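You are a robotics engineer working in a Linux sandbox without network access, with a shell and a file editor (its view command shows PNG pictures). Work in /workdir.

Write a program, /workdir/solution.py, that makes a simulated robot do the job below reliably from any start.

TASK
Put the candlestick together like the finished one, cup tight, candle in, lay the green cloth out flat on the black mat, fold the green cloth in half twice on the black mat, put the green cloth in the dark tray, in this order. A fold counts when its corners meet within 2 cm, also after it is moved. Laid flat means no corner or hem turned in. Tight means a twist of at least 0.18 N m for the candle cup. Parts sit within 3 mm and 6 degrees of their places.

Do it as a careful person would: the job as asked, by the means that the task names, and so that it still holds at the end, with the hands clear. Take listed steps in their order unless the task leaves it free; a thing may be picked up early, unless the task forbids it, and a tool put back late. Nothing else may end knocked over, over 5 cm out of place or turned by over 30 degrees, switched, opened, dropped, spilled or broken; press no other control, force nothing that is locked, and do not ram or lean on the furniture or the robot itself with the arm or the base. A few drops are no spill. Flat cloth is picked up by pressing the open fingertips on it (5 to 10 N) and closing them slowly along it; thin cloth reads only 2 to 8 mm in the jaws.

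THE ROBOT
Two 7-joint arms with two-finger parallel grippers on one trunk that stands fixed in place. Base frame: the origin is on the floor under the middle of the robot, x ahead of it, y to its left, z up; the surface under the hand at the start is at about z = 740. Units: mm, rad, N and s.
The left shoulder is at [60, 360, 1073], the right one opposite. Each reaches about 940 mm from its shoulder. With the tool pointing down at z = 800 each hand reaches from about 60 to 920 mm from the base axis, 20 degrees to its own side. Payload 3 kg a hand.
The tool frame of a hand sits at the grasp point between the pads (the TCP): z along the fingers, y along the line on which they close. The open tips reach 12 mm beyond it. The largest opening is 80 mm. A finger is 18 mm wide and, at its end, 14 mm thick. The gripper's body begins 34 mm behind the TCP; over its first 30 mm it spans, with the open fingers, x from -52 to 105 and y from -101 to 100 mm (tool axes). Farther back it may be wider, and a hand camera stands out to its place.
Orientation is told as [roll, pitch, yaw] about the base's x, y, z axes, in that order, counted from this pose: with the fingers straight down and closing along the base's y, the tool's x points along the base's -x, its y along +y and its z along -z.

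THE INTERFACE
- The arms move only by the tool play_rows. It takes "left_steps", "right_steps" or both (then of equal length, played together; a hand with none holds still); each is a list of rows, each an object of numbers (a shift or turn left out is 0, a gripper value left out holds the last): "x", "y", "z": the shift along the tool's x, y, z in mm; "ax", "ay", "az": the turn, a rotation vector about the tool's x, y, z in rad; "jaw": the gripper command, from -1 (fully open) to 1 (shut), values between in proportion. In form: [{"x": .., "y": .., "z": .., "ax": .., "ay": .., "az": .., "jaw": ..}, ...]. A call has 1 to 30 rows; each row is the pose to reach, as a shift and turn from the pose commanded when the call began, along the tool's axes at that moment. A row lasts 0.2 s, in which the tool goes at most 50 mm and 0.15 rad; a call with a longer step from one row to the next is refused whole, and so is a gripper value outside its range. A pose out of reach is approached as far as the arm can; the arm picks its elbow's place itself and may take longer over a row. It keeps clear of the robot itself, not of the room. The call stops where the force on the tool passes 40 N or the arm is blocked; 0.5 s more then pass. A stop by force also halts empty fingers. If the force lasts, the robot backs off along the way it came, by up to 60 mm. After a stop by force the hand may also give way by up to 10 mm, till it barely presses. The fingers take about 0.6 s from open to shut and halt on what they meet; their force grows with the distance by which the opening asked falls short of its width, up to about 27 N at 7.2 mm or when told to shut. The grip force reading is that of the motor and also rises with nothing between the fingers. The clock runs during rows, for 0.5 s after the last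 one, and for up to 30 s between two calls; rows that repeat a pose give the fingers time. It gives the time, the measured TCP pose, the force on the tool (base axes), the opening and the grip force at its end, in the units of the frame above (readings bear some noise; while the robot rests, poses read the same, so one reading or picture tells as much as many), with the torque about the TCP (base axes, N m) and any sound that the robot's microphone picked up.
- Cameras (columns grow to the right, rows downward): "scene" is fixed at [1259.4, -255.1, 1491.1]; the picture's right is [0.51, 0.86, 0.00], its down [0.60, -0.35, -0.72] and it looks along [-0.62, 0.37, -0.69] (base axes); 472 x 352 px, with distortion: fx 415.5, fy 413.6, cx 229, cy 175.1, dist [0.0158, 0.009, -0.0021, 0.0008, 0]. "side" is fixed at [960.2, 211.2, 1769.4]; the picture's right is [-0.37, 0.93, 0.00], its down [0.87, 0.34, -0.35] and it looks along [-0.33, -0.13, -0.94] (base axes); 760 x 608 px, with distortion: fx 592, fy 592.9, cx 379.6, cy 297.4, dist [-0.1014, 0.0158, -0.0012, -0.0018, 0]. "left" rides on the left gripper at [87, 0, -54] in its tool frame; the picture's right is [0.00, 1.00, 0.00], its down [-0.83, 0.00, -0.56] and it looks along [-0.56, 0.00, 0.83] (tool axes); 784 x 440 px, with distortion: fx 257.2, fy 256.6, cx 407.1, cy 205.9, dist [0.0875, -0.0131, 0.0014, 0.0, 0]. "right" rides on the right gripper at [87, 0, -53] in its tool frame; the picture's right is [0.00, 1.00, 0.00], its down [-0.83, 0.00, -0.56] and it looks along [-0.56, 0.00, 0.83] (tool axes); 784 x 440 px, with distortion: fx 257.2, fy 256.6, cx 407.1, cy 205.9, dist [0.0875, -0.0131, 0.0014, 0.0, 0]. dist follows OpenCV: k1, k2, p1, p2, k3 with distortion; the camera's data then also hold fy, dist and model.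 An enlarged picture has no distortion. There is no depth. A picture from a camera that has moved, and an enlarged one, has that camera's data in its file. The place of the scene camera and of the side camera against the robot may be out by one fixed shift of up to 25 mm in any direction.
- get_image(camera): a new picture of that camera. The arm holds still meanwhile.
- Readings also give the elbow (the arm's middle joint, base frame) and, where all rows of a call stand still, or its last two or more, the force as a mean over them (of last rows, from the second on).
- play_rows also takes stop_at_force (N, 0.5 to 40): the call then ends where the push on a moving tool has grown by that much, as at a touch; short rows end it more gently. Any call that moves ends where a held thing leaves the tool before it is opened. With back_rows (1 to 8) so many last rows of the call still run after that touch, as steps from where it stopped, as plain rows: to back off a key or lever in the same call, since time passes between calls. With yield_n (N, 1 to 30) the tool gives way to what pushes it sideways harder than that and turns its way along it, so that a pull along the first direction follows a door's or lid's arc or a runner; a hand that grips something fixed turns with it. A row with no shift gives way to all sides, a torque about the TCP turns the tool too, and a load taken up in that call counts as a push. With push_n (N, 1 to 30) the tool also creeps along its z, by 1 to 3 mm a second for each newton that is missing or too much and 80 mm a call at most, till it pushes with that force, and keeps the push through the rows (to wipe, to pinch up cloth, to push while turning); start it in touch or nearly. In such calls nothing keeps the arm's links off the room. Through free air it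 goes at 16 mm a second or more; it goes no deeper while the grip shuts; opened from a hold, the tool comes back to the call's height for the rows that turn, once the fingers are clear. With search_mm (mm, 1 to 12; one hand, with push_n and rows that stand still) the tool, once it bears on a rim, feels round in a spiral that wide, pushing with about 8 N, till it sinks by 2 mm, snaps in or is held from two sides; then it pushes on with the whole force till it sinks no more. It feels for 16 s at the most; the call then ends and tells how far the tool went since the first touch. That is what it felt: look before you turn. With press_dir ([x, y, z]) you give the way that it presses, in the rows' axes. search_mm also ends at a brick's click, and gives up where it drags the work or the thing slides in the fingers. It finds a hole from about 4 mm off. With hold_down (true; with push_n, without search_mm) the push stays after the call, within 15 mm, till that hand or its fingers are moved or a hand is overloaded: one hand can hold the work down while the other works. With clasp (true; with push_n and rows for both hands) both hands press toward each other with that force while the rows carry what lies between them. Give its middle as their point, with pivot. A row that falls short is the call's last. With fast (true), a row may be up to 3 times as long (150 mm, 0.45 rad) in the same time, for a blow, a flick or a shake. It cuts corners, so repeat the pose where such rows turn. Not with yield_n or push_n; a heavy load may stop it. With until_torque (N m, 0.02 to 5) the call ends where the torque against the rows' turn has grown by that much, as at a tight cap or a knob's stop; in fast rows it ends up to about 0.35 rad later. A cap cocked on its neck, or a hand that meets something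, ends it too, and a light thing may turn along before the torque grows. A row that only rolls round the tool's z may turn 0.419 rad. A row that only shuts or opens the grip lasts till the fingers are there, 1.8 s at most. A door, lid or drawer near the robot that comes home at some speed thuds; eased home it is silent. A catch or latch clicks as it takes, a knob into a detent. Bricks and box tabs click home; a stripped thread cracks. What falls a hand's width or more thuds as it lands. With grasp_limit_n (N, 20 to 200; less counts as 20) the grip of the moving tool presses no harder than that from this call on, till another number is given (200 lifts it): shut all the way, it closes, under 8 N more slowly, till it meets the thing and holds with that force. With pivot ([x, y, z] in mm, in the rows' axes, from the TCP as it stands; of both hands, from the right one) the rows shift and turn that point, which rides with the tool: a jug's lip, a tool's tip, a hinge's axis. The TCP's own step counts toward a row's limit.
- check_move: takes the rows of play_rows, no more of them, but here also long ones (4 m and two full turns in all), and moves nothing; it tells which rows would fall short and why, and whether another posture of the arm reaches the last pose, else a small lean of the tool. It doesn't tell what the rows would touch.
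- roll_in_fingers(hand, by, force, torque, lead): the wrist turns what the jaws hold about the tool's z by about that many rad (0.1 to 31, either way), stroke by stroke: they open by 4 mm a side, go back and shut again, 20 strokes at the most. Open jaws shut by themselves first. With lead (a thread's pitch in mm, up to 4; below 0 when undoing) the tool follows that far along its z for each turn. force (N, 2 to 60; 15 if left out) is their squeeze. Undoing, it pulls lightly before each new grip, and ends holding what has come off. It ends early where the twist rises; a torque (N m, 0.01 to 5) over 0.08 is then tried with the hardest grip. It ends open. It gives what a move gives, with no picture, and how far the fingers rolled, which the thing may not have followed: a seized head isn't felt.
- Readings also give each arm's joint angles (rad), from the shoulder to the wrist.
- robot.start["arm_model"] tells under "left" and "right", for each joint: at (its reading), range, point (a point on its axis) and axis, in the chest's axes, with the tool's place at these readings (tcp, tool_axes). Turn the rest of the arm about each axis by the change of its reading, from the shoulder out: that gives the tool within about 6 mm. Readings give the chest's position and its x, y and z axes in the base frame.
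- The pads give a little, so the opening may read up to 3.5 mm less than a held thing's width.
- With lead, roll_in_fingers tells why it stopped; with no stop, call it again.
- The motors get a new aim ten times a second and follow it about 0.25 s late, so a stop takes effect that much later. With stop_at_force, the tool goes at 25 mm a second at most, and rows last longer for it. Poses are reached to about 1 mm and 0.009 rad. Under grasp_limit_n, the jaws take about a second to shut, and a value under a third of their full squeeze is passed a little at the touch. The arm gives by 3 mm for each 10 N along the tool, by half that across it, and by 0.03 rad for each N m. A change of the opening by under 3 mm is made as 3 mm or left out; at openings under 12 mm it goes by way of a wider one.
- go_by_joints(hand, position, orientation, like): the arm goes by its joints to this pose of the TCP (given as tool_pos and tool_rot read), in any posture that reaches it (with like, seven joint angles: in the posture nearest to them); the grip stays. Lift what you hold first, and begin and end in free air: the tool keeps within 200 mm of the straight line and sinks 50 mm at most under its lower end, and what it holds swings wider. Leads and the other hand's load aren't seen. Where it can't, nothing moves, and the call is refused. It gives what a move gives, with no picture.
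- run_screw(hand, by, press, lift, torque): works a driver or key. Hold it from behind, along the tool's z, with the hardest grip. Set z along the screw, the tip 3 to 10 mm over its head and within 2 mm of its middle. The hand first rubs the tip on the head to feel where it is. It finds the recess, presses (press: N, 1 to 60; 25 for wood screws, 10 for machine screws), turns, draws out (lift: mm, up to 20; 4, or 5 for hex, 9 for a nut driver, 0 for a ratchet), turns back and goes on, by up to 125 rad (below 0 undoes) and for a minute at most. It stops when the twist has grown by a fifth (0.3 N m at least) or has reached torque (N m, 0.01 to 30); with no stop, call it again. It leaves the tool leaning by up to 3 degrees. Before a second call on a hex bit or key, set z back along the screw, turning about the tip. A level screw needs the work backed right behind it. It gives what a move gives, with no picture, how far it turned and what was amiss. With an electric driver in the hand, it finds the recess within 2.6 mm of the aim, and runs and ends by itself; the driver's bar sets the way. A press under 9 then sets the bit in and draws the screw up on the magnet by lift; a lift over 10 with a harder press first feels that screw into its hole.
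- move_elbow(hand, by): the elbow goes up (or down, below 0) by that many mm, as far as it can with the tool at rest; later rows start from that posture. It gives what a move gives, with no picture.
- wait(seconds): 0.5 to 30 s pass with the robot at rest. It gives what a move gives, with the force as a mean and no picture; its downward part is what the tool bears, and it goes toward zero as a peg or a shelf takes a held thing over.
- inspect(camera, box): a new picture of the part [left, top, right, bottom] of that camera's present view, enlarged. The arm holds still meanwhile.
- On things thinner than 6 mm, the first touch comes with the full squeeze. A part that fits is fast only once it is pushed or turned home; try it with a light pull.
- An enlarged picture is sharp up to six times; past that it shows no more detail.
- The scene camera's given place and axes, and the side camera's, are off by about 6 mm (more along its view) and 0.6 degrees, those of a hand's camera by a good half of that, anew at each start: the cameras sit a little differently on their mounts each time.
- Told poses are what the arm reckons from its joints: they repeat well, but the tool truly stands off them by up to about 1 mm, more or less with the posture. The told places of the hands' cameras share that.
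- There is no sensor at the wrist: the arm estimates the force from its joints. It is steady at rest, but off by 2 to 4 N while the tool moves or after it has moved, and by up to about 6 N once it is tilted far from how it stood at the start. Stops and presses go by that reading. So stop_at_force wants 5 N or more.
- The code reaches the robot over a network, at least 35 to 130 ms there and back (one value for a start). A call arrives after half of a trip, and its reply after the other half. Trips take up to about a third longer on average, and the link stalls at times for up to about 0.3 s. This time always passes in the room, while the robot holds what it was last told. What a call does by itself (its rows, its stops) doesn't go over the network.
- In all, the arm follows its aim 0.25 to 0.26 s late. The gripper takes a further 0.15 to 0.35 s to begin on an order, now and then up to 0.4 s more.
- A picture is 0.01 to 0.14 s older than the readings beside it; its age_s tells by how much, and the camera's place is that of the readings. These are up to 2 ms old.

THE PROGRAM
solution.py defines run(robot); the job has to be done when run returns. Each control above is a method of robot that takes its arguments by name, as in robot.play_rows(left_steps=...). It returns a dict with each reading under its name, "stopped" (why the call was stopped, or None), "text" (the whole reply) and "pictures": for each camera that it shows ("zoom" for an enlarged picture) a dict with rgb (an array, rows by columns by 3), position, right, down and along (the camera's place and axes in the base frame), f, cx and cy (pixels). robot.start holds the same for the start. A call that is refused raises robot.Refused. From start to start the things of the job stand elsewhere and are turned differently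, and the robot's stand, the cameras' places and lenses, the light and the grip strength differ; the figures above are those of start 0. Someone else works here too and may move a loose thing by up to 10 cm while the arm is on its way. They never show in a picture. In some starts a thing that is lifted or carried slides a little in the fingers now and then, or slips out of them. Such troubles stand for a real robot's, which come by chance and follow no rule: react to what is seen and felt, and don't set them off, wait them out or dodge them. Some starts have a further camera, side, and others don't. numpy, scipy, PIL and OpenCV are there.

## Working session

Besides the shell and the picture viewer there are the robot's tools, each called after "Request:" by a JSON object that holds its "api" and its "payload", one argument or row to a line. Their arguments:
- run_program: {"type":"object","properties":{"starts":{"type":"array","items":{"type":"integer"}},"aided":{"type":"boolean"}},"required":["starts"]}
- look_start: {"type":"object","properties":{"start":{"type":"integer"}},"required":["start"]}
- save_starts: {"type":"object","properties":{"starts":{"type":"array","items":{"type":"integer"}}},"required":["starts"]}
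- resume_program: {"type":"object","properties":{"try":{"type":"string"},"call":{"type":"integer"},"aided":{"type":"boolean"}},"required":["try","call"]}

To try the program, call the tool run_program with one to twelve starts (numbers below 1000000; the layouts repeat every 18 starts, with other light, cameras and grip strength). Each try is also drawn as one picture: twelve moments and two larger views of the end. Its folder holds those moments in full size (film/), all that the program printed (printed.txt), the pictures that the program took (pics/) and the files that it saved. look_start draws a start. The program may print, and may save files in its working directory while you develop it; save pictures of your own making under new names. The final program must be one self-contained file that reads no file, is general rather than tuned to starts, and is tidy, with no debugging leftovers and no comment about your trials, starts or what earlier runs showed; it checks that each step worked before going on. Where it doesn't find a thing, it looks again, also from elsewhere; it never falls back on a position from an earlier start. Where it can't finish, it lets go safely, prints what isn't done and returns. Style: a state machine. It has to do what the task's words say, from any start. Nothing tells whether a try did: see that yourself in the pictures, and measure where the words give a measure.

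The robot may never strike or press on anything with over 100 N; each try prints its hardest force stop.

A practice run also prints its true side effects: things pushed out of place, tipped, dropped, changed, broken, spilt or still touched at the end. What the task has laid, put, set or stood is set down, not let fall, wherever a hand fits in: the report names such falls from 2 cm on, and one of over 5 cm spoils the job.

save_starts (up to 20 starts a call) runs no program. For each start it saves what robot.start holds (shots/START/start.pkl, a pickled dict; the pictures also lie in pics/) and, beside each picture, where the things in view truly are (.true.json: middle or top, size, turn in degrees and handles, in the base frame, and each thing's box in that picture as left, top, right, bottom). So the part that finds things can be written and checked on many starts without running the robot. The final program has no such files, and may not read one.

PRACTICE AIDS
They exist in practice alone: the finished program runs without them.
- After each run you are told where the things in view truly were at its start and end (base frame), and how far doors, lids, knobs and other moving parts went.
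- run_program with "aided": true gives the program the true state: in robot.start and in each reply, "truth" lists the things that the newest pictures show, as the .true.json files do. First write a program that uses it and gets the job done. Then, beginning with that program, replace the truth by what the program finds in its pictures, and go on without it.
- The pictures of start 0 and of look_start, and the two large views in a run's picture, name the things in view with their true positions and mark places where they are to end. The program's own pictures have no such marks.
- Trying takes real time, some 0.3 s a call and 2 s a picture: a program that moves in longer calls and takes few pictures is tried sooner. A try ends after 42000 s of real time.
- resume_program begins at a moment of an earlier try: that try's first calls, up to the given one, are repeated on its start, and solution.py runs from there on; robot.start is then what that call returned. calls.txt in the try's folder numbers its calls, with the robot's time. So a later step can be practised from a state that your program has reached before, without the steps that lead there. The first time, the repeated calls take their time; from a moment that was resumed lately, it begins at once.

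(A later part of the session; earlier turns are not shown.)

```bash
cd /workdir && cat src/90_job.py && cat dev/full.py
```

```text
# ---------------------------------------------------------------------------------------------------------------
# The state machine
# ---------------------------------------------------------------------------------------------------------------

class State(enum.IntEnum):
    SURVEY = enum.auto()
    STAND_FOOT = enum.auto()
    THREAD_PART = enum.auto()
    SET_ON_CUP = enum.auto()
    TIGHTEN_CUP = enum.auto()
    PUT_IN_CANDLE = enum.auto()
    JUDGE_CANDLESTICK = enum.auto()
    FIND_PARTS = enum.auto()  # after a setback with the candlestick
    JUDGE_OPEN_CLOTH = enum.auto()
    SPREAD = enum.auto()
    SMOOTH = enum.auto()
    FOLD_FIRST = enum.auto()
    JUDGE_STRIP = enum.auto()
    FOLD_SECOND = enum.auto()
    JUDGE_PACKET = enum.auto()
    STOW = enum.auto()
    UNFOLD = enum.auto()  # after a fold that is not good enough
    PUT_CLOTH_DOWN = enum.auto()  # after a setback with the cloth
    END = enum.auto()


class Job:
    """Each state is the method of its name: it does one step, checks it and tells the next state."""

    STEPS = ("put the candlestick together", "lay the green cloth out flat", "fold the green cloth twice",
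             "put the green cloth in the dark tray")
    MOST_SETBACKS = 10  # in any one state
    TIME_LIMIT = 2600.0
    SIZES = ((292.0, 292.0), (150.0, 296.0), (152.0, 152.0))  # of the cloth's outline after no, one and two folds
    SLACK = (11.0, 13.0, 14.0)  # by how much each may be off
    LOOSE_CORNERS = ([0, 1, 2, 3], [0, 3], [0])

    def __init__(self, robot):
        self.robot = robot
        self.bench = Bench(robot)
        self.stick = CandlestickWork(self.bench)
        self.cloth = ClothWork(self.bench)
        self.steps_done = 0
        self.setbacks = collections.Counter()
        self.shape = None  # the cloth as last seen
        self.folds = 0
        self.stowed = False
        self.smoothed = False
        self.near_misses = 0  # how often the cloth lay open but not quite flat

    def run(self):
        state = State.SURVEY
        while state is not State.END:
            if state in (State.SPREAD, State.UNFOLD, State.FIND_PARTS) and self.clock > self.TIME_LIMIT:
                break
            state = self.attempt(state)
        self.let_go()
        if self.steps_done < len(self.STEPS):
            print("Not done: " + "; ".join(self.STEPS[self.steps_done:]) + ".")

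    @property
    def clock(self):
        return self.bench.arms.reading["clock"]

    def attempt(self, state):
        """Run a state.  A refused move, or a picture that makes no sense, counts as a setback too."""
        try:
            return getattr(self, state.name.lower())()
        except (Setback, self.robot.Refused, ValueError, IndexError) as trouble:
            print(f"{state.name}: {trouble}")
            self.setbacks[state] += 1
            if self.setbacks[state] > self.MOST_SETBACKS:
                return State.END
            if state is State.SURVEY:
                return state
            return State.FIND_PARTS if state <= State.FIND_PARTS else State.PUT_CLOTH_DOWN

    def let_go(self):
        """Set down what is still held and take the hands clear."""
        if self.stick.held:
            self.attempt(State.FIND_PARTS)
        elif self.steps_done:
            self.attempt(State.PUT_CLOTH_DOWN)
        with contextlib.suppress(self.robot.Refused):
            self.bench.park(*HANDS)

    # The candlestick ---------------------------------------------------------------------------------------------

    def survey(self):
        stances = self.bench.survey(20.0 * self.setbacks[State.SURVEY] * way(2.4 * self.setbacks[State.SURVEY]))
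        for part, stance in stances.items():
            self.stick.note(part, stance.place, stance.lean)
        return State.STAND_FOOT if len(stances) == len(PARTS) else State.FIND_PARTS

    def next_on_candlestick(self):
        stick = self.stick
        if not stick.foot_stands_clear():
            return State.STAND_FOOT
        if PAN not in stick.stack:
            return State.THREAD_PART
        if CUP not in stick.stack:
            return State.SET_ON_CUP
        if not stick.tight:
            return State.TIGHTEN_CUP
        return State.JUDGE_CANDLESTICK if CANDLE in stick.stack else State.PUT_IN_CANDLE

    def stand_foot(self):
        self.stick.stand_foot()
        return self.next_on_candlestick()

    def thread_part(self):
        self.stick.thread(PARTS[1 + len(self.stick.stack)])
        return self.next_on_candlestick()

    def set_on_cup(self):
        self.stick.set_on_cup()
        return self.next_on_candlestick()

    def tighten_cup(self):
        self.stick.tighten_cup()
        return self.next_on_candlestick()

    def put_in_candle(self):
        self.stick.put_in_candle()
        return self.next_on_candlestick()

    def judge_candlestick(self):
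        self.stick.check_candle()
        self.steps_done = 1
        return State.JUDGE_OPEN_CLOTH

    def find_parts(self):
        self.stick.put_back()
        self.stick.find()
        return self.next_on_candlestick()

    # The cloth ---------------------------------------------------------------------------------------------------

    def judge_cloth(self):
        return (State.JUDGE_OPEN_CLOTH, State.JUDGE_STRIP, State.JUDGE_PACKET)[self.folds]

    def excess(self):
        """By how much the cloth's outline is farther off its due size than it may be."""
        return self.shape.misfit(self.SIZES[self.folds]) - self.SLACK[self.folds]

    def lies_on(self, ground, margin):
        return ground.outside(self.shape.outline).max() < margin

    def judge_open_cloth(self):
        self.shape = self.cloth.look("right", self.bench.mat.centre, 430.0)
        if self.excess() > 20.0 or not self.lies_on(self.bench.mat, 2.0):
            return State.SPREAD
        if self.excess() > -3.0 and not self.smoothed:
            return State.SMOOTH
        if self.excess() > min(1.5 * self.near_misses, 7.0):
            self.near_misses += 1
            return State.SPREAD
        self.steps_done = 2
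        return State.FOLD_FIRST

    def spread(self):
        self.smoothed = False
        self.cloth.open_further(self.shape)
        return State.JUDGE_OPEN_CLOTH

    def smooth(self):
        self.smoothed = True
        self.cloth.smooth(self.shape, self.LOOSE_CORNERS[self.folds], 2 ** self.folds)
        return self.judge_cloth()

    def fold_first(self):
        self.cloth.fold_first(self.shape)
        self.folds, self.smoothed = 1, False
        return State.JUDGE_STRIP

    def judge_strip(self):
        self.shape = self.cloth.look("left", self.bench.mat.centre + [-60.0, 0.0], 360.0)
        return State.FOLD_SECOND if self.excess() < 0.0 and self.lies_on(self.bench.mat, 2.0) else State.UNFOLD

    def fold_second(self):
        self.cloth.fold_second(self.shape)
        self.folds, self.smoothed = 2, False
        return State.JUDGE_PACKET

    def judge_packet(self):
        bench = self.bench
        self.shape = self.cloth.look("left", bench.tray.centre if self.stowed else bench.mat.centre + [-55.0, 20.0], 290.0)
        if self.excess() > 0.0:
            return State.UNFOLD
        if self.lies_on(bench.tray, -6.0):
            self.steps_done = 4
            return State.END
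        self.steps_done = 3
        return State.STOW if self.lies_on(bench.mat, 2.0) else State.UNFOLD

    def stow(self):
        self.bench.check_tray()
        self.cloth.stow(self.shape)
        self.stowed, self.smoothed = True, False
        return State.JUDGE_PACKET

    def unfold(self):
        self.steps_done, self.folds, self.stowed, self.smoothed = 1, 0, False, False
        self.cloth.shake_out(self.shape, [])
        return State.JUDGE_OPEN_CLOTH

    def put_cloth_down(self):
        self.cloth.put_down()
        return self.judge_cloth()


def run(robot):
    Job(robot).run()
def cloth_report(job,spy,label):
    s=job.shape; t=spy.truth.get('green cloth',{}); P,g=s.meeting_points(); sides=np.linalg.norm(P-np.roll(P,-1,0),axis=1)
    log('MEAS',json.dumps(dict(label=label,n=spy.n,shot=_shots[0],t=spy.clock,folds=job.folds,sides=sides.round(1).tolist(),gaps=g.round(1).tolist(),area=round(s.area),pts=P.round(1).tolist(),misfit=round(s.misfit(job.SIZES[job.folds]),1),corners=t.get('own_corners'),open=t.get('lies_open'))))
import json
def watched(robot):
    spy=Spy(robot); job=Job(spy); watch_stick(spy,job.stick); watch_cloth(spy); last=['']
    def hook(name):
        f=getattr(job,name)
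        def g():
            log('STATE',name,'t',spy.clock,'rt',round(_time.time()-_T0))
            try: r=f()
            except Exception as e:
                log('SETBACK',name,e,'' if isinstance(e,Setback) else _tb.format_exc()); last[0]='setback'; raise
            if name=='survey': b=job.bench; log('mat',b.mat,{h:np.r_[e[:3],e[3:]*1000] for h,e in b.arms.camera_error.items()}); log('table',b.table_z,b.tray)
            if name in('judge_open_cloth','judge_strip','judge_packet'): cloth_report(job,spy,last[0])
            elif name!='put_cloth_down': last[0]=name if name!='spread' else 'trail' if not job.cloth.areas else 'toward' if job.cloth.turn_over else 'away'
            job.cloth.label=last[0]
            return r
        setattr(job,name,g)
    for s in State:
        if s is not State.END: hook(s.name.lower())
    return spy,job
def run(robot):
    spy,job=watched(robot); attempt=job.attempt; wins=[0]
    def again(state):
        new=attempt(state); rt=_time.time()-_T0
        if new is State.END and job.steps_done==4:
            log('JOB DONE',spy.clock); print('DONE',spy.clock)
            if rt<BUDGET-1800: job.near_misses=0; return State.UNFOLD
        if new in(State.SPREAD,State.UNFOLD) and rt>BUDGET: return State.END
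        return new
    job.attempt=again
    try: job.run()
    except Exception: log(_tb.format_exc()); print(_tb.format_exc()[-300:])
BUDGET=8000
```

```bash
cd /workdir && sed -n 275,302p src/70_cloth.py; cat src/00_head.py; cat src/20_arms.py
```

```text
            if not stopped or span() > min(before + 8.0, due - 10.0):
                break
        return span() - 6.0 * bool(stopped)

    @property
    def before_table(self):
        return self.bench.mat.corners()[:, 0].min() - 80.0

    def spread(self, grips, tips):
        """Hold the cloth up with both hands, stretch it and lay it down.

        Two corners of one hem are laid down toward the robot, which leaves the cloth flat.  Anything else is drawn
        in over the table's edge, which strokes out the corners that hang free and leaves them within reach."""
        arms, bench = self.arms, self.bench
        middle, out = bench.mat.centre[0], self.before_table
        self.pinch(grips)
        yaws, span = self.hanging(grips)
        lifted = {hand: self.reaching(hand, at(grip.pose.point, bench.mat_z + 170.0), grip.pose.yaw)
                  for hand, grip in grips.items()}
        self.carry_both([lifted, self.line(middle - 100.0, 330.0, span, yaws)], 40.0)
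        due = CLOTH_SIDE - sum(grip.inset for grip in grips.values())
        span = self.stretch(middle - 100.0, due, yaws)
        hem = min(tip.likeness for tip in tips) > 0.45 and abs(span - due) < 20.0
        self.turn_over = hem and not self.turn_over
        near = bench.mat.corners()[[0, 3], 0].max() + 14.0
        if self.turn_over:
            end = near + self.TUCK
            self.carry_both([self.line(end + 295.0, 290.0, span, yaws)], 30.0)
"""Put a candlestick together, then spread, fold and put away a cloth.

Lengths are in mm, angles in rad, all in the robot's base frame.  The file holds, in this order: poses and
cameras, the arms, seeing the table, keeping clear of things, the candlestick, the cloth, and the state machine.
"""
import collections
import contextlib
import dataclasses
import enum
import functools
import itertools
import math
from dataclasses import dataclass

import cv2
import numpy as np
from scipy import ndimage
from scipy.optimize import least_squares, linear_sum_assignment
from scipy.spatial import ConvexHull, KDTree
from scipy.spatial.transform import Rotation
from scipy.stats import siegelslopes

HANDS = ("left", "right")
SHOULDER = {"left": np.array([60.0, 360.0, 1073.0]), "right": np.array([60.0, -360.0, 1073.0])}
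YAW_RANGE = {"left": (-3.35, 1.80), "right": (-1.80, 3.35)}  # about the way from the shoulder to the hand
ARM_SPAN = 719.0  # shoulder to wrist, stretched out
UPPER_ARM, FOREARM = 327.0, 393.0
WRIST_BACK, WRIST_ASIDE = 207.0, 88.0  # the wrist joint, from the TCP
TIP = 12.0  # the fingertips reach this far beyond the TCP
TABLE_GUESS = 740.0
MAT_THICKNESS = 2.0
TRAY_RIM, TRAY_FLOOR = 25.0, 5.0
CLOTH_SIDE, STRIPE_PITCH, STRIPE_WIDTH = 292.0, 48.7, 9.5
UP = np.array([0.0, 0.0, 1.0])
SQUARE = np.array([[-1.0, -1.0, 0.0], [1.0, -1.0, 0.0], [1.0, 1.0, 0.0], [-1.0, 1.0, 0.0]])
FINGERS_DOWN = np.diag([-1.0, 1.0, -1.0])


class Setback(Exception):
    """A step did not work; the state machine looks again and tries anew."""


# ---------------------------------------------------------------------------------------------------------------
# The arms
# ---------------------------------------------------------------------------------------------------------------

class Arms:
    """Moves the hands through poses given in the base frame, and takes pictures."""

    ROWS_PER_CALL = 30
    TURN_PER_ROW = 0.135
    ROLL_PER_ROW = 0.38

    def __init__(self, robot):
        self.robot = robot
        self.reading = robot.start
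        self.fell_short = False
        self.camera_error = {hand: np.zeros(6) for hand in HANDS}
        self.aim = {hand: self.pose(hand) for hand in HANDS}
        self.unsure = dict.fromkeys(HANDS, False)

    def pose(self, hand):
        """The measured pose; the last joint tells how far the wrist is wound up."""
        point = self.reading[hand + "_tool_pos"]
        axes = Rotation.from_euler("xyz", self.reading[hand + "_tool_rot"]).as_matrix() @ FINGERS_DOWN
        wound = self.reading[hand + "_joint angles"][6]
        return Pose.from_axes(point, axes, heading(hand, point) + (wound if hand == "left" else -wound))

    def width(self, hand):
        return self.reading[hand + "_width"]

    def force(self, hand):
        return np.array(self.reading[hand + "_ft_force"], float)

    def twist(self, hand):
        return self.reading[hand + "_torque"][2]

    def row(self, hand, pose, width):
        start = self.aim[hand]
        shift = start.axes.T @ (pose.point - start.point)
        turn = Rotation.from_matrix(start.axes.T @ pose.axes).as_rotvec()
        if norm(pose.lean - start.lean) < 1e-9:
            turn = np.array([0.0, 0.0, start.yaw - pose.yaw])
        elif abs(pose.yaw - start.yaw) > math.pi:
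            turn *= 1 - 2 * math.pi / norm(turn)
        row = dict(zip(("x", "y", "z", "ax", "ay", "az"), map(float, np.r_[shift, turn])))
        if width is not None:
            row["jaw"] = float(np.clip(1 - width / 40, -1, 1))
        return row

    def play(self, poses, widths=None, **options):
        """One call: for each hand a list of poses, one to a row, and maybe one of openings.  Tells why it stopped."""
        steps = {hand + "_steps": [self.row(hand, pose, widths[hand][i] if widths else None)
                                   for i, pose in enumerate(rows)] for hand, rows in poses.items()}
        before = dict(self.aim)
        self.reading = self.robot.play_rows(**steps, **options)
        stopped = self.reading["stopped"]
        self.fell_short = "out of reach" in self.reading["text"]
        for hand, rows in poses.items():
            self.track_aim(hand, [before[hand]] + rows, stopped, "push_n" in options)
        return stopped

    def track_aim(self, hand, rows, stopped, pushed):
        """Rows count from the commanded pose, which is not told: follow it from the rows and the readings.

        A push leaves it deeper than the hand is; by how much shows after the next move through free air."""
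        measured = self.pose(hand)
        free = norm(self.force(hand)) < 7.0
        if stopped or pushed or self.fell_short:
            self.aim[hand], self.unsure[hand] = measured, pushed and not stopped
        elif self.unsure[hand] and free and norm(rows[-1].point - rows[0].point) > 10.0:
            self.aim[hand], self.unsure[hand] = measured, False
        else:
            astray = norm(measured.point - rows[-1].point) > 4.0 or rows[-1].angle_to(measured) > 0.05
            self.aim[hand] = rows[-1].blend(measured, free * (0.6 if astray else 0.25))

    def follow(self, paths, step=40.0, width=None, rest=0, **options):
        """Go through waypoints, both hands in step.  Tells why it stopped, or None."""
        rows = {hand: [] for hand in paths}
        here = {hand: self.aim[hand] for hand in paths}
        for leg in zip(*paths.values()):
            goals = dict(zip(paths, leg))
            count = max(self.rows_needed(here[hand], goals[hand], step) for hand in paths)
            for hand in paths:
                rows[hand] += [here[hand].blend(goals[hand], (i + 1) / count) for i in range(count)]
            here = goals
        rows = {hand: poses + poses[-1:] * rest for hand, poses in rows.items()}
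        total = len(next(iter(rows.values())))
        first = 0
        while first < total:
            last = self.end_of_call(rows, first, total)
            part = {hand: poses[first:last] for hand, poses in rows.items()}
            widths = None if width is None else {hand: [width] * (last - first) for hand in paths}
            if any(self.rows_needed(self.aim[hand], part[hand][0], 46.0, 0.148) > 1 for hand in paths):
                stopped = self.follow({hand: part[hand][:1] for hand in paths}, min(step, 30.0), width, **options)
                last = first + 1
            else:
                stopped = self.play(part, widths, **options)
            if stopped:
                return stopped
            first = last
        return None

    def rows_needed(self, start, goal, step, turn=TURN_PER_ROW):
        only_rolls = norm(goal.point - start.point) < 1e-6 and norm(goal.lean - start.lean) < 1e-9
        turns = start.angle_to(goal) / (self.ROLL_PER_ROW + 1e-6 if only_rolls else turn)
        return max(1, math.ceil(max(norm(goal.point - start.point) / step, turns) - 1e-6))

    def end_of_call(self, rows, first, total):
        """A call takes 30 rows and well under half a turn."""
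        last = first + 1
        while last < min(total, first + self.ROWS_PER_CALL) and all(
                self.aim[hand].angle_to(poses[last]) < 2.9 for hand, poses in rows.items()):
            last += 1
        return last

    def can_follow(self, paths):
        """Whether the robot reckons that it can go through these waypoints."""
        rows = {hand: [] for hand in paths}
        here = {hand: self.aim[hand] for hand in paths}
        for leg in zip(*paths.values()):
            goals = dict(zip(paths, leg))
            count = max(self.rows_needed(here[hand], goals[hand], 600.0, 1.2) for hand in paths)
            for hand in paths:
                rows[hand] += [self.row(hand, here[hand].blend(goals[hand], (i + 1) / count), None)
                               for i in range(count)]
            here = goals
        try:
            reply = self.robot.check_move(**{hand + "_steps": steps for hand, steps in rows.items()})
        except self.robot.Refused:
            return False
        return "would fall short" not in reply["text"]

    def move(self, hand, *poses, **options):
        return self.follow({hand: poses}, **options)

    def roll(self, hand, angle, per_row=ROLL_PER_ROW, **options):
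        """Turn a hand about its own axis, in one call."""
        count = max(1, math.ceil(abs(angle) / per_row))
        return self.play({hand: [self.aim[hand].turned(angle * (k + 1) / count) for k in range(count)]}, **options)

    def centre(self, hand, offset, xy):
        """Bring a point that rides with the tool over a place, going by the readings."""
        for _ in range(3):
            miss = xy - self.pose(hand).place(offset)[:2]
            if norm(miss) > 0.45:
                self.move(hand, self.aim[hand].moved(at(0.85 * miss, 0.0)))

    def jaws(self, width, *hands, **options):
        """Open or shut the jaws; a call that ends early, as when soft things give, is repeated."""
        for _ in range(4):
            if not self.play({hand: [self.aim[hand]] for hand in hands}, {hand: [width] for hand in hands}, **options):
                return

    def wait(self, seconds):
        self.reading = self.robot.wait(seconds=seconds)

    def view(self, picture, camera):
        view = View(picture, camera).correct(self.camera_error[camera])
        for hand in HANDS:
            solids = hand_skin(4 * round(self.width(hand) / 4))
            for points in solids[:3] if hand == camera else solids:
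                view.paint(view.hidden, self.pose(hand).place(points))
        margin = 2 * int(view.focal[0] / 60) + 1
        view.hidden = cv2.dilate(view.hidden, np.ones((margin, margin), np.uint8))
        return view

    def look(self, camera):
        return self.view(self.robot.get_image(camera=camera)["pictures"][camera], camera)

    def lens(self, hand):
        """The hand's camera as it stands now, without a new picture."""
        start = self.robot.start
        view = View(start["pictures"][hand], hand)
        axes = Rotation.from_euler("xyz", start[hand + "_tool_rot"]).as_matrix() @ FINGERS_DOWN
        pose = self.pose(hand)
        view.told_position = pose.place(axes.T @ (view.told_position - start[hand + "_tool_pos"]))
        view.told_axes = pose.axes @ axes.T @ view.told_axes
        return view.correct(self.camera_error[hand])

    def zoom(self, hand, points):
        """An enlarged picture from the hand's camera that takes in these points."""
        lens = self.lens(hand)
        pixels = np.clip(lens.project(points).reshape(-1, 2), 0, lens.size)
        low, high = pixels.min(0), pixels.max(0)
        size = lens.size * np.clip(np.max((high - low) / lens.size), 1 / 6, 0.95)
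        corner = np.clip((low + high - size) / 2, 0, lens.size - size)
        box = [int(v) for v in np.r_[corner, corner + size]]
        return self.view(self.robot.inspect(camera=hand, box=box)["pictures"]["zoom"], hand)
```

```bash
cd /workdir && cat src/30_table.py
```

```text
# ---------------------------------------------------------------------------------------------------------------
# Seeing the table: colours, the mat, the tray and the cloth
# ---------------------------------------------------------------------------------------------------------------

def green(view):
    hue, saturation, value = view.hsv
    return (hue > 100) & (hue < 178) & (saturation > 0.2) & (saturation * value > 0.03)


def black(view):
    _, saturation, value = view.hsv
    return (saturation * value < 0.06) & (value < 0.36)


def brown(view):
    green_share, blue_share, _ = view.tint
    return closed((green_share < 1.0) & (blue_share > 1.15 * green_share), 2)


def disc(radius):
    size = 2 * int(round(radius)) + 1
    return cv2.getStructuringElement(cv2.MORPH_ELLIPSE, (size, size))


def opened(mask, radius):
    return cv2.morphologyEx(mask.astype(np.uint8), cv2.MORPH_OPEN, disc(radius)) > 0


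def closed(mask, radius):
    return cv2.morphologyEx(mask.astype(np.uint8), cv2.MORPH_CLOSE, disc(radius)) > 0


def grown(mask, radius):
    return cv2.dilate(mask.astype(np.uint8), disc(radius)) > 0


def patches(mask):
    """The connected patches of a mask, largest first."""
    count, labels, stats, _ = cv2.connectedComponentsWithStats(mask.astype(np.uint8))
    return [labels == k for k in sorted(range(1, count), key=lambda k: -stats[k, cv2.CC_STAT_AREA])[:40]]


def seen_as(colour, views, grid, z):
    """The cells of a level plane that have this colour in most of the views that show them."""
    points = at(grid.xy, z)
    shown = np.array([view.sees(points) for view in views])
    votes = np.array([view.sample(points, colour(view)) for view in views])
    return (votes * shown).sum(0) > 0.5 * shown.sum(0)


def cloth_pixels(view):
    """Green, with the white stripes that lie between or beside it."""
    hue, saturation, value = view.hsv
    body = opened(green(view), 1)
    reach = view.focal[0] * 16.0 / (view.position[2] - TABLE_GUESS)
    gap = cv2.distanceTransform((~body).astype(np.uint8), cv2.DIST_L2, 3)
    mat_level = value[black(view) & (gap > reach) & (gap < 3 * reach)]
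    bright = value > 1.6 * (np.median(mat_level) if len(mat_level) > 50 else 0.2)
    stripes = bright & ((saturation < 0.17) | ((hue > 55) & (hue < 190))) & (gap < reach)
    return closed(body | stripes, max(1, reach / 8)) & (view.hidden == 0)


def find_mat(views, table_z):
    """The large black square, roughly; None if no view shows it."""
    grid = Grid((350, -700), (1250, 700), 3.0)
    dark = seen_as(lambda view: black(view) | cloth_pixels(view), views, grid, table_z + MAT_THICKNESS)
    for patch in patches(opened(ndimage.binary_fill_holes(dark), 8)):
        mat = Rectangle.around(grid.xy[patch])
        if 250 < mat.size.min() and mat.size.max() < 520 and patch.sum() * grid.cell ** 2 > 0.8 * mat.size.prod():
            return mat
    return None


def mat_edge_pixels(view, mat, table_z, reach):
    """Pixels on the mat's edges, each with the number of its edge and the height of the rim that shows."""
    found = []
    offsets = np.linspace(-reach - 3, reach + 3, 61)
    corners = mat.corners()
    for edge in range(4):
        start, end = corners[edge], corners[(edge + 1) % 4]
        outward = -left_of(unit(end - start))
        z = table_z + (0.0 if (view.position[:2] - start) @ outward > 0 else MAT_THICKNESS)
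        feet = start + np.linspace(0.04, 0.96, 24)[:, None] * (end - start)
        points = at(feet[:, None] + offsets[:, None] * outward, z)
        levels = ndimage.uniform_filter1d(view.sample(points, view.rgb[..., 0]), 3, axis=1)
        for line, level, shown in zip(points, levels, view.sees(points, 6).all(1)):
            inside, outside = level[:6].mean(), level[-6:].mean()
            bright = level > (inside + outside) / 2
            steps = np.flatnonzero(np.diff(bright))
            if shown and inside < 85 and outside > 1.7 * inside and len(steps) == 1:
                k = steps[0]
                share = ((inside + outside) / 2 - level[k]) / (level[k + 1] - level[k])
                found.append((*view.project(line[k] + share * (line[k + 1] - line[k])), edge, z))
    return np.array(found).reshape(-1, 4)


def fit_mat_and_cameras(views, mat, table_z):
    """The mat's edges must coincide in all views: that tells how each hand's camera sits on its mount."""
    spread = np.array([3.0, 3.0, 3.0, 0.006, 0.006, 0.006])

    def unpack(x):
        return Rectangle(x[:2], x[2:4], x[4] / 200), {hand: x[5 + 6 * k:11 + 6 * k] * spread
                                                      for k, hand in enumerate(HANDS)}

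    def misses(x, marks):
        rectangle, errors = unpack(x)
        parts = [0.3 * x[5:]]
        for view, mark in zip(views, marks):
            if len(mark):
                local = rectangle.local(view.correct(errors[view.camera]).on_plane(mark[:, :2], mark[:, 3]))
                edge = mark[:, 2].astype(int)
                axis, sign = (edge + 1) % 2, np.array([-1, 1, 1, -1])[edge]
                parts.append(sign * local[np.arange(len(edge)), axis] - rectangle.size[axis] / 2)
        return np.concatenate(parts)

    x = np.r_[mat.centre, mat.size, mat.yaw * 200, np.zeros(12)]
    for reach in (16.0, 6.0, 3.0):
        marks = [mat_edge_pixels(view, unpack(x)[0], table_z, reach) for view in views]
        x = least_squares(misses, x, args=(marks,), loss="soft_l1", f_scale=0.4).x
        rest = misses(x, marks)[12:]
    mat, errors = unpack(x)
    for view in views:
        view.correct(errors[view.camera])
    if len(rest) < 100 or np.median(np.abs(rest)) > 1.0:
        raise Setback("the mat's edges do not agree between the pictures")
    return mat, errors


def find_tray(views, table_z):
    """The rim of the dark tray, or None.  Only steep views count, for its floor shines in the others."""
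    grid = Grid((450, -700), (1150, 800), 2.5)
    points = at(grid.xy, table_z + TRAY_RIM)
    shown = np.array([view.sees(points) & (np.linalg.norm(grid.xy - view.position[:2], axis=-1) < 480.0)
                      for view in views])
    votes = np.array([view.sample(points, brown(view)) > 0.5 for view in views]) & shown
    dark = ndimage.binary_fill_holes(votes.sum(0) > 0.7 * shown.sum(0))
    for patch in patches(opened(dark, 10)):
        tray = Rectangle.around(grid.xy[patch])
        if 190 < tray.size.min() and tray.size.max() < 260 and patch.sum() * grid.cell ** 2 > 0.9 * tray.size.prod():
            return tray
    return None


def map_table(views, mat, grid, table_z):
    """Where the table is, and how high things may stand on it: all space is solid that no view looks through."""
    bare = []
    for view in views:
        green_share, blue_share, _ = view.tint
        wood = (np.abs(green_share - 1.0) < 0.09) & (blue_share > 0.86) & (blue_share < 1.3)
        mask = view.paint(wood.astype(np.uint8), at(grid.xy[mat.outside(grid.xy) < 3.0], table_z))
        bare.append(opened(mask | cloth_pixels(view), 2) & (view.hidden == 0))

    def looked_through(points):
        pixels = [np.clip(view.project(points), 0, view.size - 1).round().astype(int) for view in views]
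        return sum(view.sees(points) & mask[spots[..., 1], spots[..., 0]]
                   for view, mask, spots in zip(views, bare, pixels))

    free = looked_through(at(grid.xy, table_z))
    wood = patches(opened(free > 1, 2))[0]
    hull = cv2.convexHull(np.argwhere(wood)[:, ::-1].astype(np.int32))
    columns = np.flatnonzero(wood.any(0))
    fronts = grid.xy[wood.argmax(0)[columns], columns]
    slope, start = siegelslopes(*fronts.T)
    top = (cv2.fillConvexPoly(np.zeros(grid.shape, np.uint8), hull, 1) > 0) & (grid.xy @ [1.0, -slope] >= start)
    solid, heights = opened(top & (free == 0), 1), np.zeros(grid.shape)
    for height in np.arange(10.0, 290.0, 10.0):
        heights[solid] = height
        solid[solid] = looked_through(at(grid.xy[solid], table_z + height)) == 0
    return top, heights


@dataclass
class Tip:
    """A point of the cloth's outline that is worth a pinch."""
    point: np.ndarray
    inward: np.ndarray
    sides: np.ndarray  # the ways in which the outline leaves it
    likeness: float  # how well it looks like one of the cloth's own corners, up to 1


class Shape:
    """The cloth from above."""

    @classmethod
    def seen_in(cls, view, z, around):
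        """The cloth near a place, or None."""
        grid = Grid(around - 330, around + 330, 1.0)
        found = patches(opened(closed(view.sample(at(grid.xy, z), cloth_pixels(view)) > 0.5, 2), 1.5))
        return cls(view, z, grid, found[0]) if found and found[0].sum() > 3000 else None

    def __init__(self, view, z, grid, mask):
        self.grid, points = grid, at(grid.xy, z)
        self.mask = ndimage.binary_fill_holes(mask)
        self.shown = view.sees(points)
        self.outline = self.grid.outline(self.mask)
        self.area = float(self.mask.sum())
        self.centre = self.grid.xy[self.mask].mean(0)
        colour = view.sample(points).astype(float) + 1
        paleness = colour[..., 0] / colour[..., 1]
        self.stripes = self.mask & (paleness > (np.percentile(paleness[self.mask], 35) + 1) / 2)

    @property
    def whole(self):
        return bool(self.shown[grown(self.mask, 3)].all())

    def covers(self, points):
        return self.grid.lookup(self.mask, points, False)

    def corners(self):
        """The outline's points nearest to the corners of the rectangle round it."""
        return [self.outline[np.argmin(np.linalg.norm(self.outline - corner, axis=1))]
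                for corner in Rectangle.around(self.outline).corners()]

    def meeting_points(self):
        """Taken as four-sided: where its edges would meet, and how far the cloth stays short of each such point."""
        frame, points, gaps = Rectangle.around(self.outline), [], []
        local = frame.local(self.outline)
        for signs in SQUARE[:, :2]:
            inset = frame.size / 2 - local * signs
            edges = []
            for along, across in (inset.T, inset.T[::-1]):
                on_edge = (along > 35.0) & (along < 110.0) & (across < 35.0)
                edges.append(np.polyfit(along[on_edge], across[on_edge], 1) if on_edge.sum() > 10 else np.zeros(2))
            (slope, start), (other_slope, other_start) = edges
            meeting = np.linalg.lstsq([[-slope, 1.0], [1.0, -other_slope]], [start, other_start], rcond=None)[0]
            points.append(frame.place((frame.size / 2 - meeting) * signs))
            gaps.append((inset - meeting).sum(1).min() / math.sqrt(2))
        return np.array(points), np.array(gaps)

    def misfit(self, size):
        """By how many mm the outline departs from a rectangle of this size, in its sides, corners or area."""
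        points, gaps = self.meeting_points()
        sides = np.linalg.norm(points - np.roll(points, -1, 0), axis=1)
        return max(np.abs(sides - np.tile(size, 2)).max(), 1.6 * gaps.max(),
                   1.5 * abs(self.area - math.prod(size)) / sum(size))

    def tips(self, bluntest=2.45):
        ring = ndimage.gaussian_filter1d(self.outline, 1.5, axis=0, mode="wrap")
        back, ahead = np.roll(ring, 22, 0) - ring, np.roll(ring, -22, 0) - ring
        angles = np.arctan2(ahead[:, 0] * back[:, 1] - ahead[:, 1] * back[:, 0], (back * ahead).sum(1)) % (2 * math.pi)
        sharpest = ndimage.minimum_filter1d(angles, 25, mode="wrap")
        tips = []
        for k in np.flatnonzero((angles == sharpest) & (angles < bluntest)):
            around = np.roll(self.outline, 50 - k, 0)[:101]
            if self.grid.lookup(self.shown, around[50] + 8 * box_corners((-1, 1), (-1, 1), (0,))[:, :2]).all():
                near = around[40:61]
                point = near[np.argmin(near @ (unit(back[k]) + unit(ahead[k])))]
                sides = np.array([unit(around[80:92].mean(0) - around[55:62].mean(0)),
                                  unit(around[9:21].mean(0) - around[39:46].mean(0))])
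                tips.append(Tip(point, unit(sides.sum(0)), sides, self.corner_likeness(point, sides)))
        return tips

    def hem_ends(self, tip):
        """How far the outline runs straight on from a tip: a point near the end of each long run."""
        ring = np.roll(self.outline, -np.argmin(np.linalg.norm(self.outline - tip.point, axis=1)), 0) - tip.point
        ends = []
        for turning in (1, -1):
            run = ring[::turning]
            straight = [k for k in range(40, min(len(run) // 2, 330), 4) if norm(run[k]) < CLOTH_SIDE
                        and np.abs(run[:k] @ left_of(unit(run[k]))).max() < 8.0]
            if straight and norm(run[straight[-1]]) > 175.0:
                along = unit(run[straight[-1]])
                for back in (30.0, 70.0):
                    point = tip.point + run[np.argmin(np.abs(run[:straight[-1]] @ along - norm(run[straight[-1]]) + back))]
                    ends.append(Tip(point, turning * left_of(along), np.array([along, -along]), 0.0))
        return ends

    def weave(self, point):
        """The direction of the threads near a point, up to a quarter turn."""
        slopes = np.gradient(ndimage.gaussian_filter(self.stripes.astype(float), 2.0))
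        slope = slopes[0] + 1j * slopes[1]
        weight = np.exp(-((self.grid.xy - point) ** 2).sum(-1) / 35.0 ** 2) * ~grown(~self.mask, 4)
        return float(np.angle((weight * slope ** 4 / (np.abs(slope) ** 2 + 1e-9)).sum()) / 4)

    def corner_likeness(self, point, sides):
        """A true corner is square, and the stripes run along one of its hems at their proper distances."""
        along, across = np.meshgrid(np.arange(4.0, 46.0, 2.0), np.arange(1.0, 66.0, 1.0))
        best = 0.0
        for first, second in (sides, sides[::-1]):
            for slant in np.linspace(-0.2, 0.2, 5):
                spots = point + along[..., None] * first + (across + slant * along)[..., None] * second
                inside = self.covers(spots)
                seen = self.grid.lookup(self.stripes, spots, False)
                for start, scale in itertools.product((0.0, STRIPE_WIDTH), (0.86, 0.93, 1.0, 1.06)):
                    due = (across / scale + start) % STRIPE_PITCH < STRIPE_WIDTH
                    due &= inside & (across > 1.5 * start)
                    overlap = 2 * (seen & due).sum() / (seen.sum() + due.sum() + 1)
                    best = max(best, overlap * min(1.0, inside.mean() + 0.1))
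        return best * math.exp(-(sides[0] @ sides[1] / 0.55) ** 2)
```

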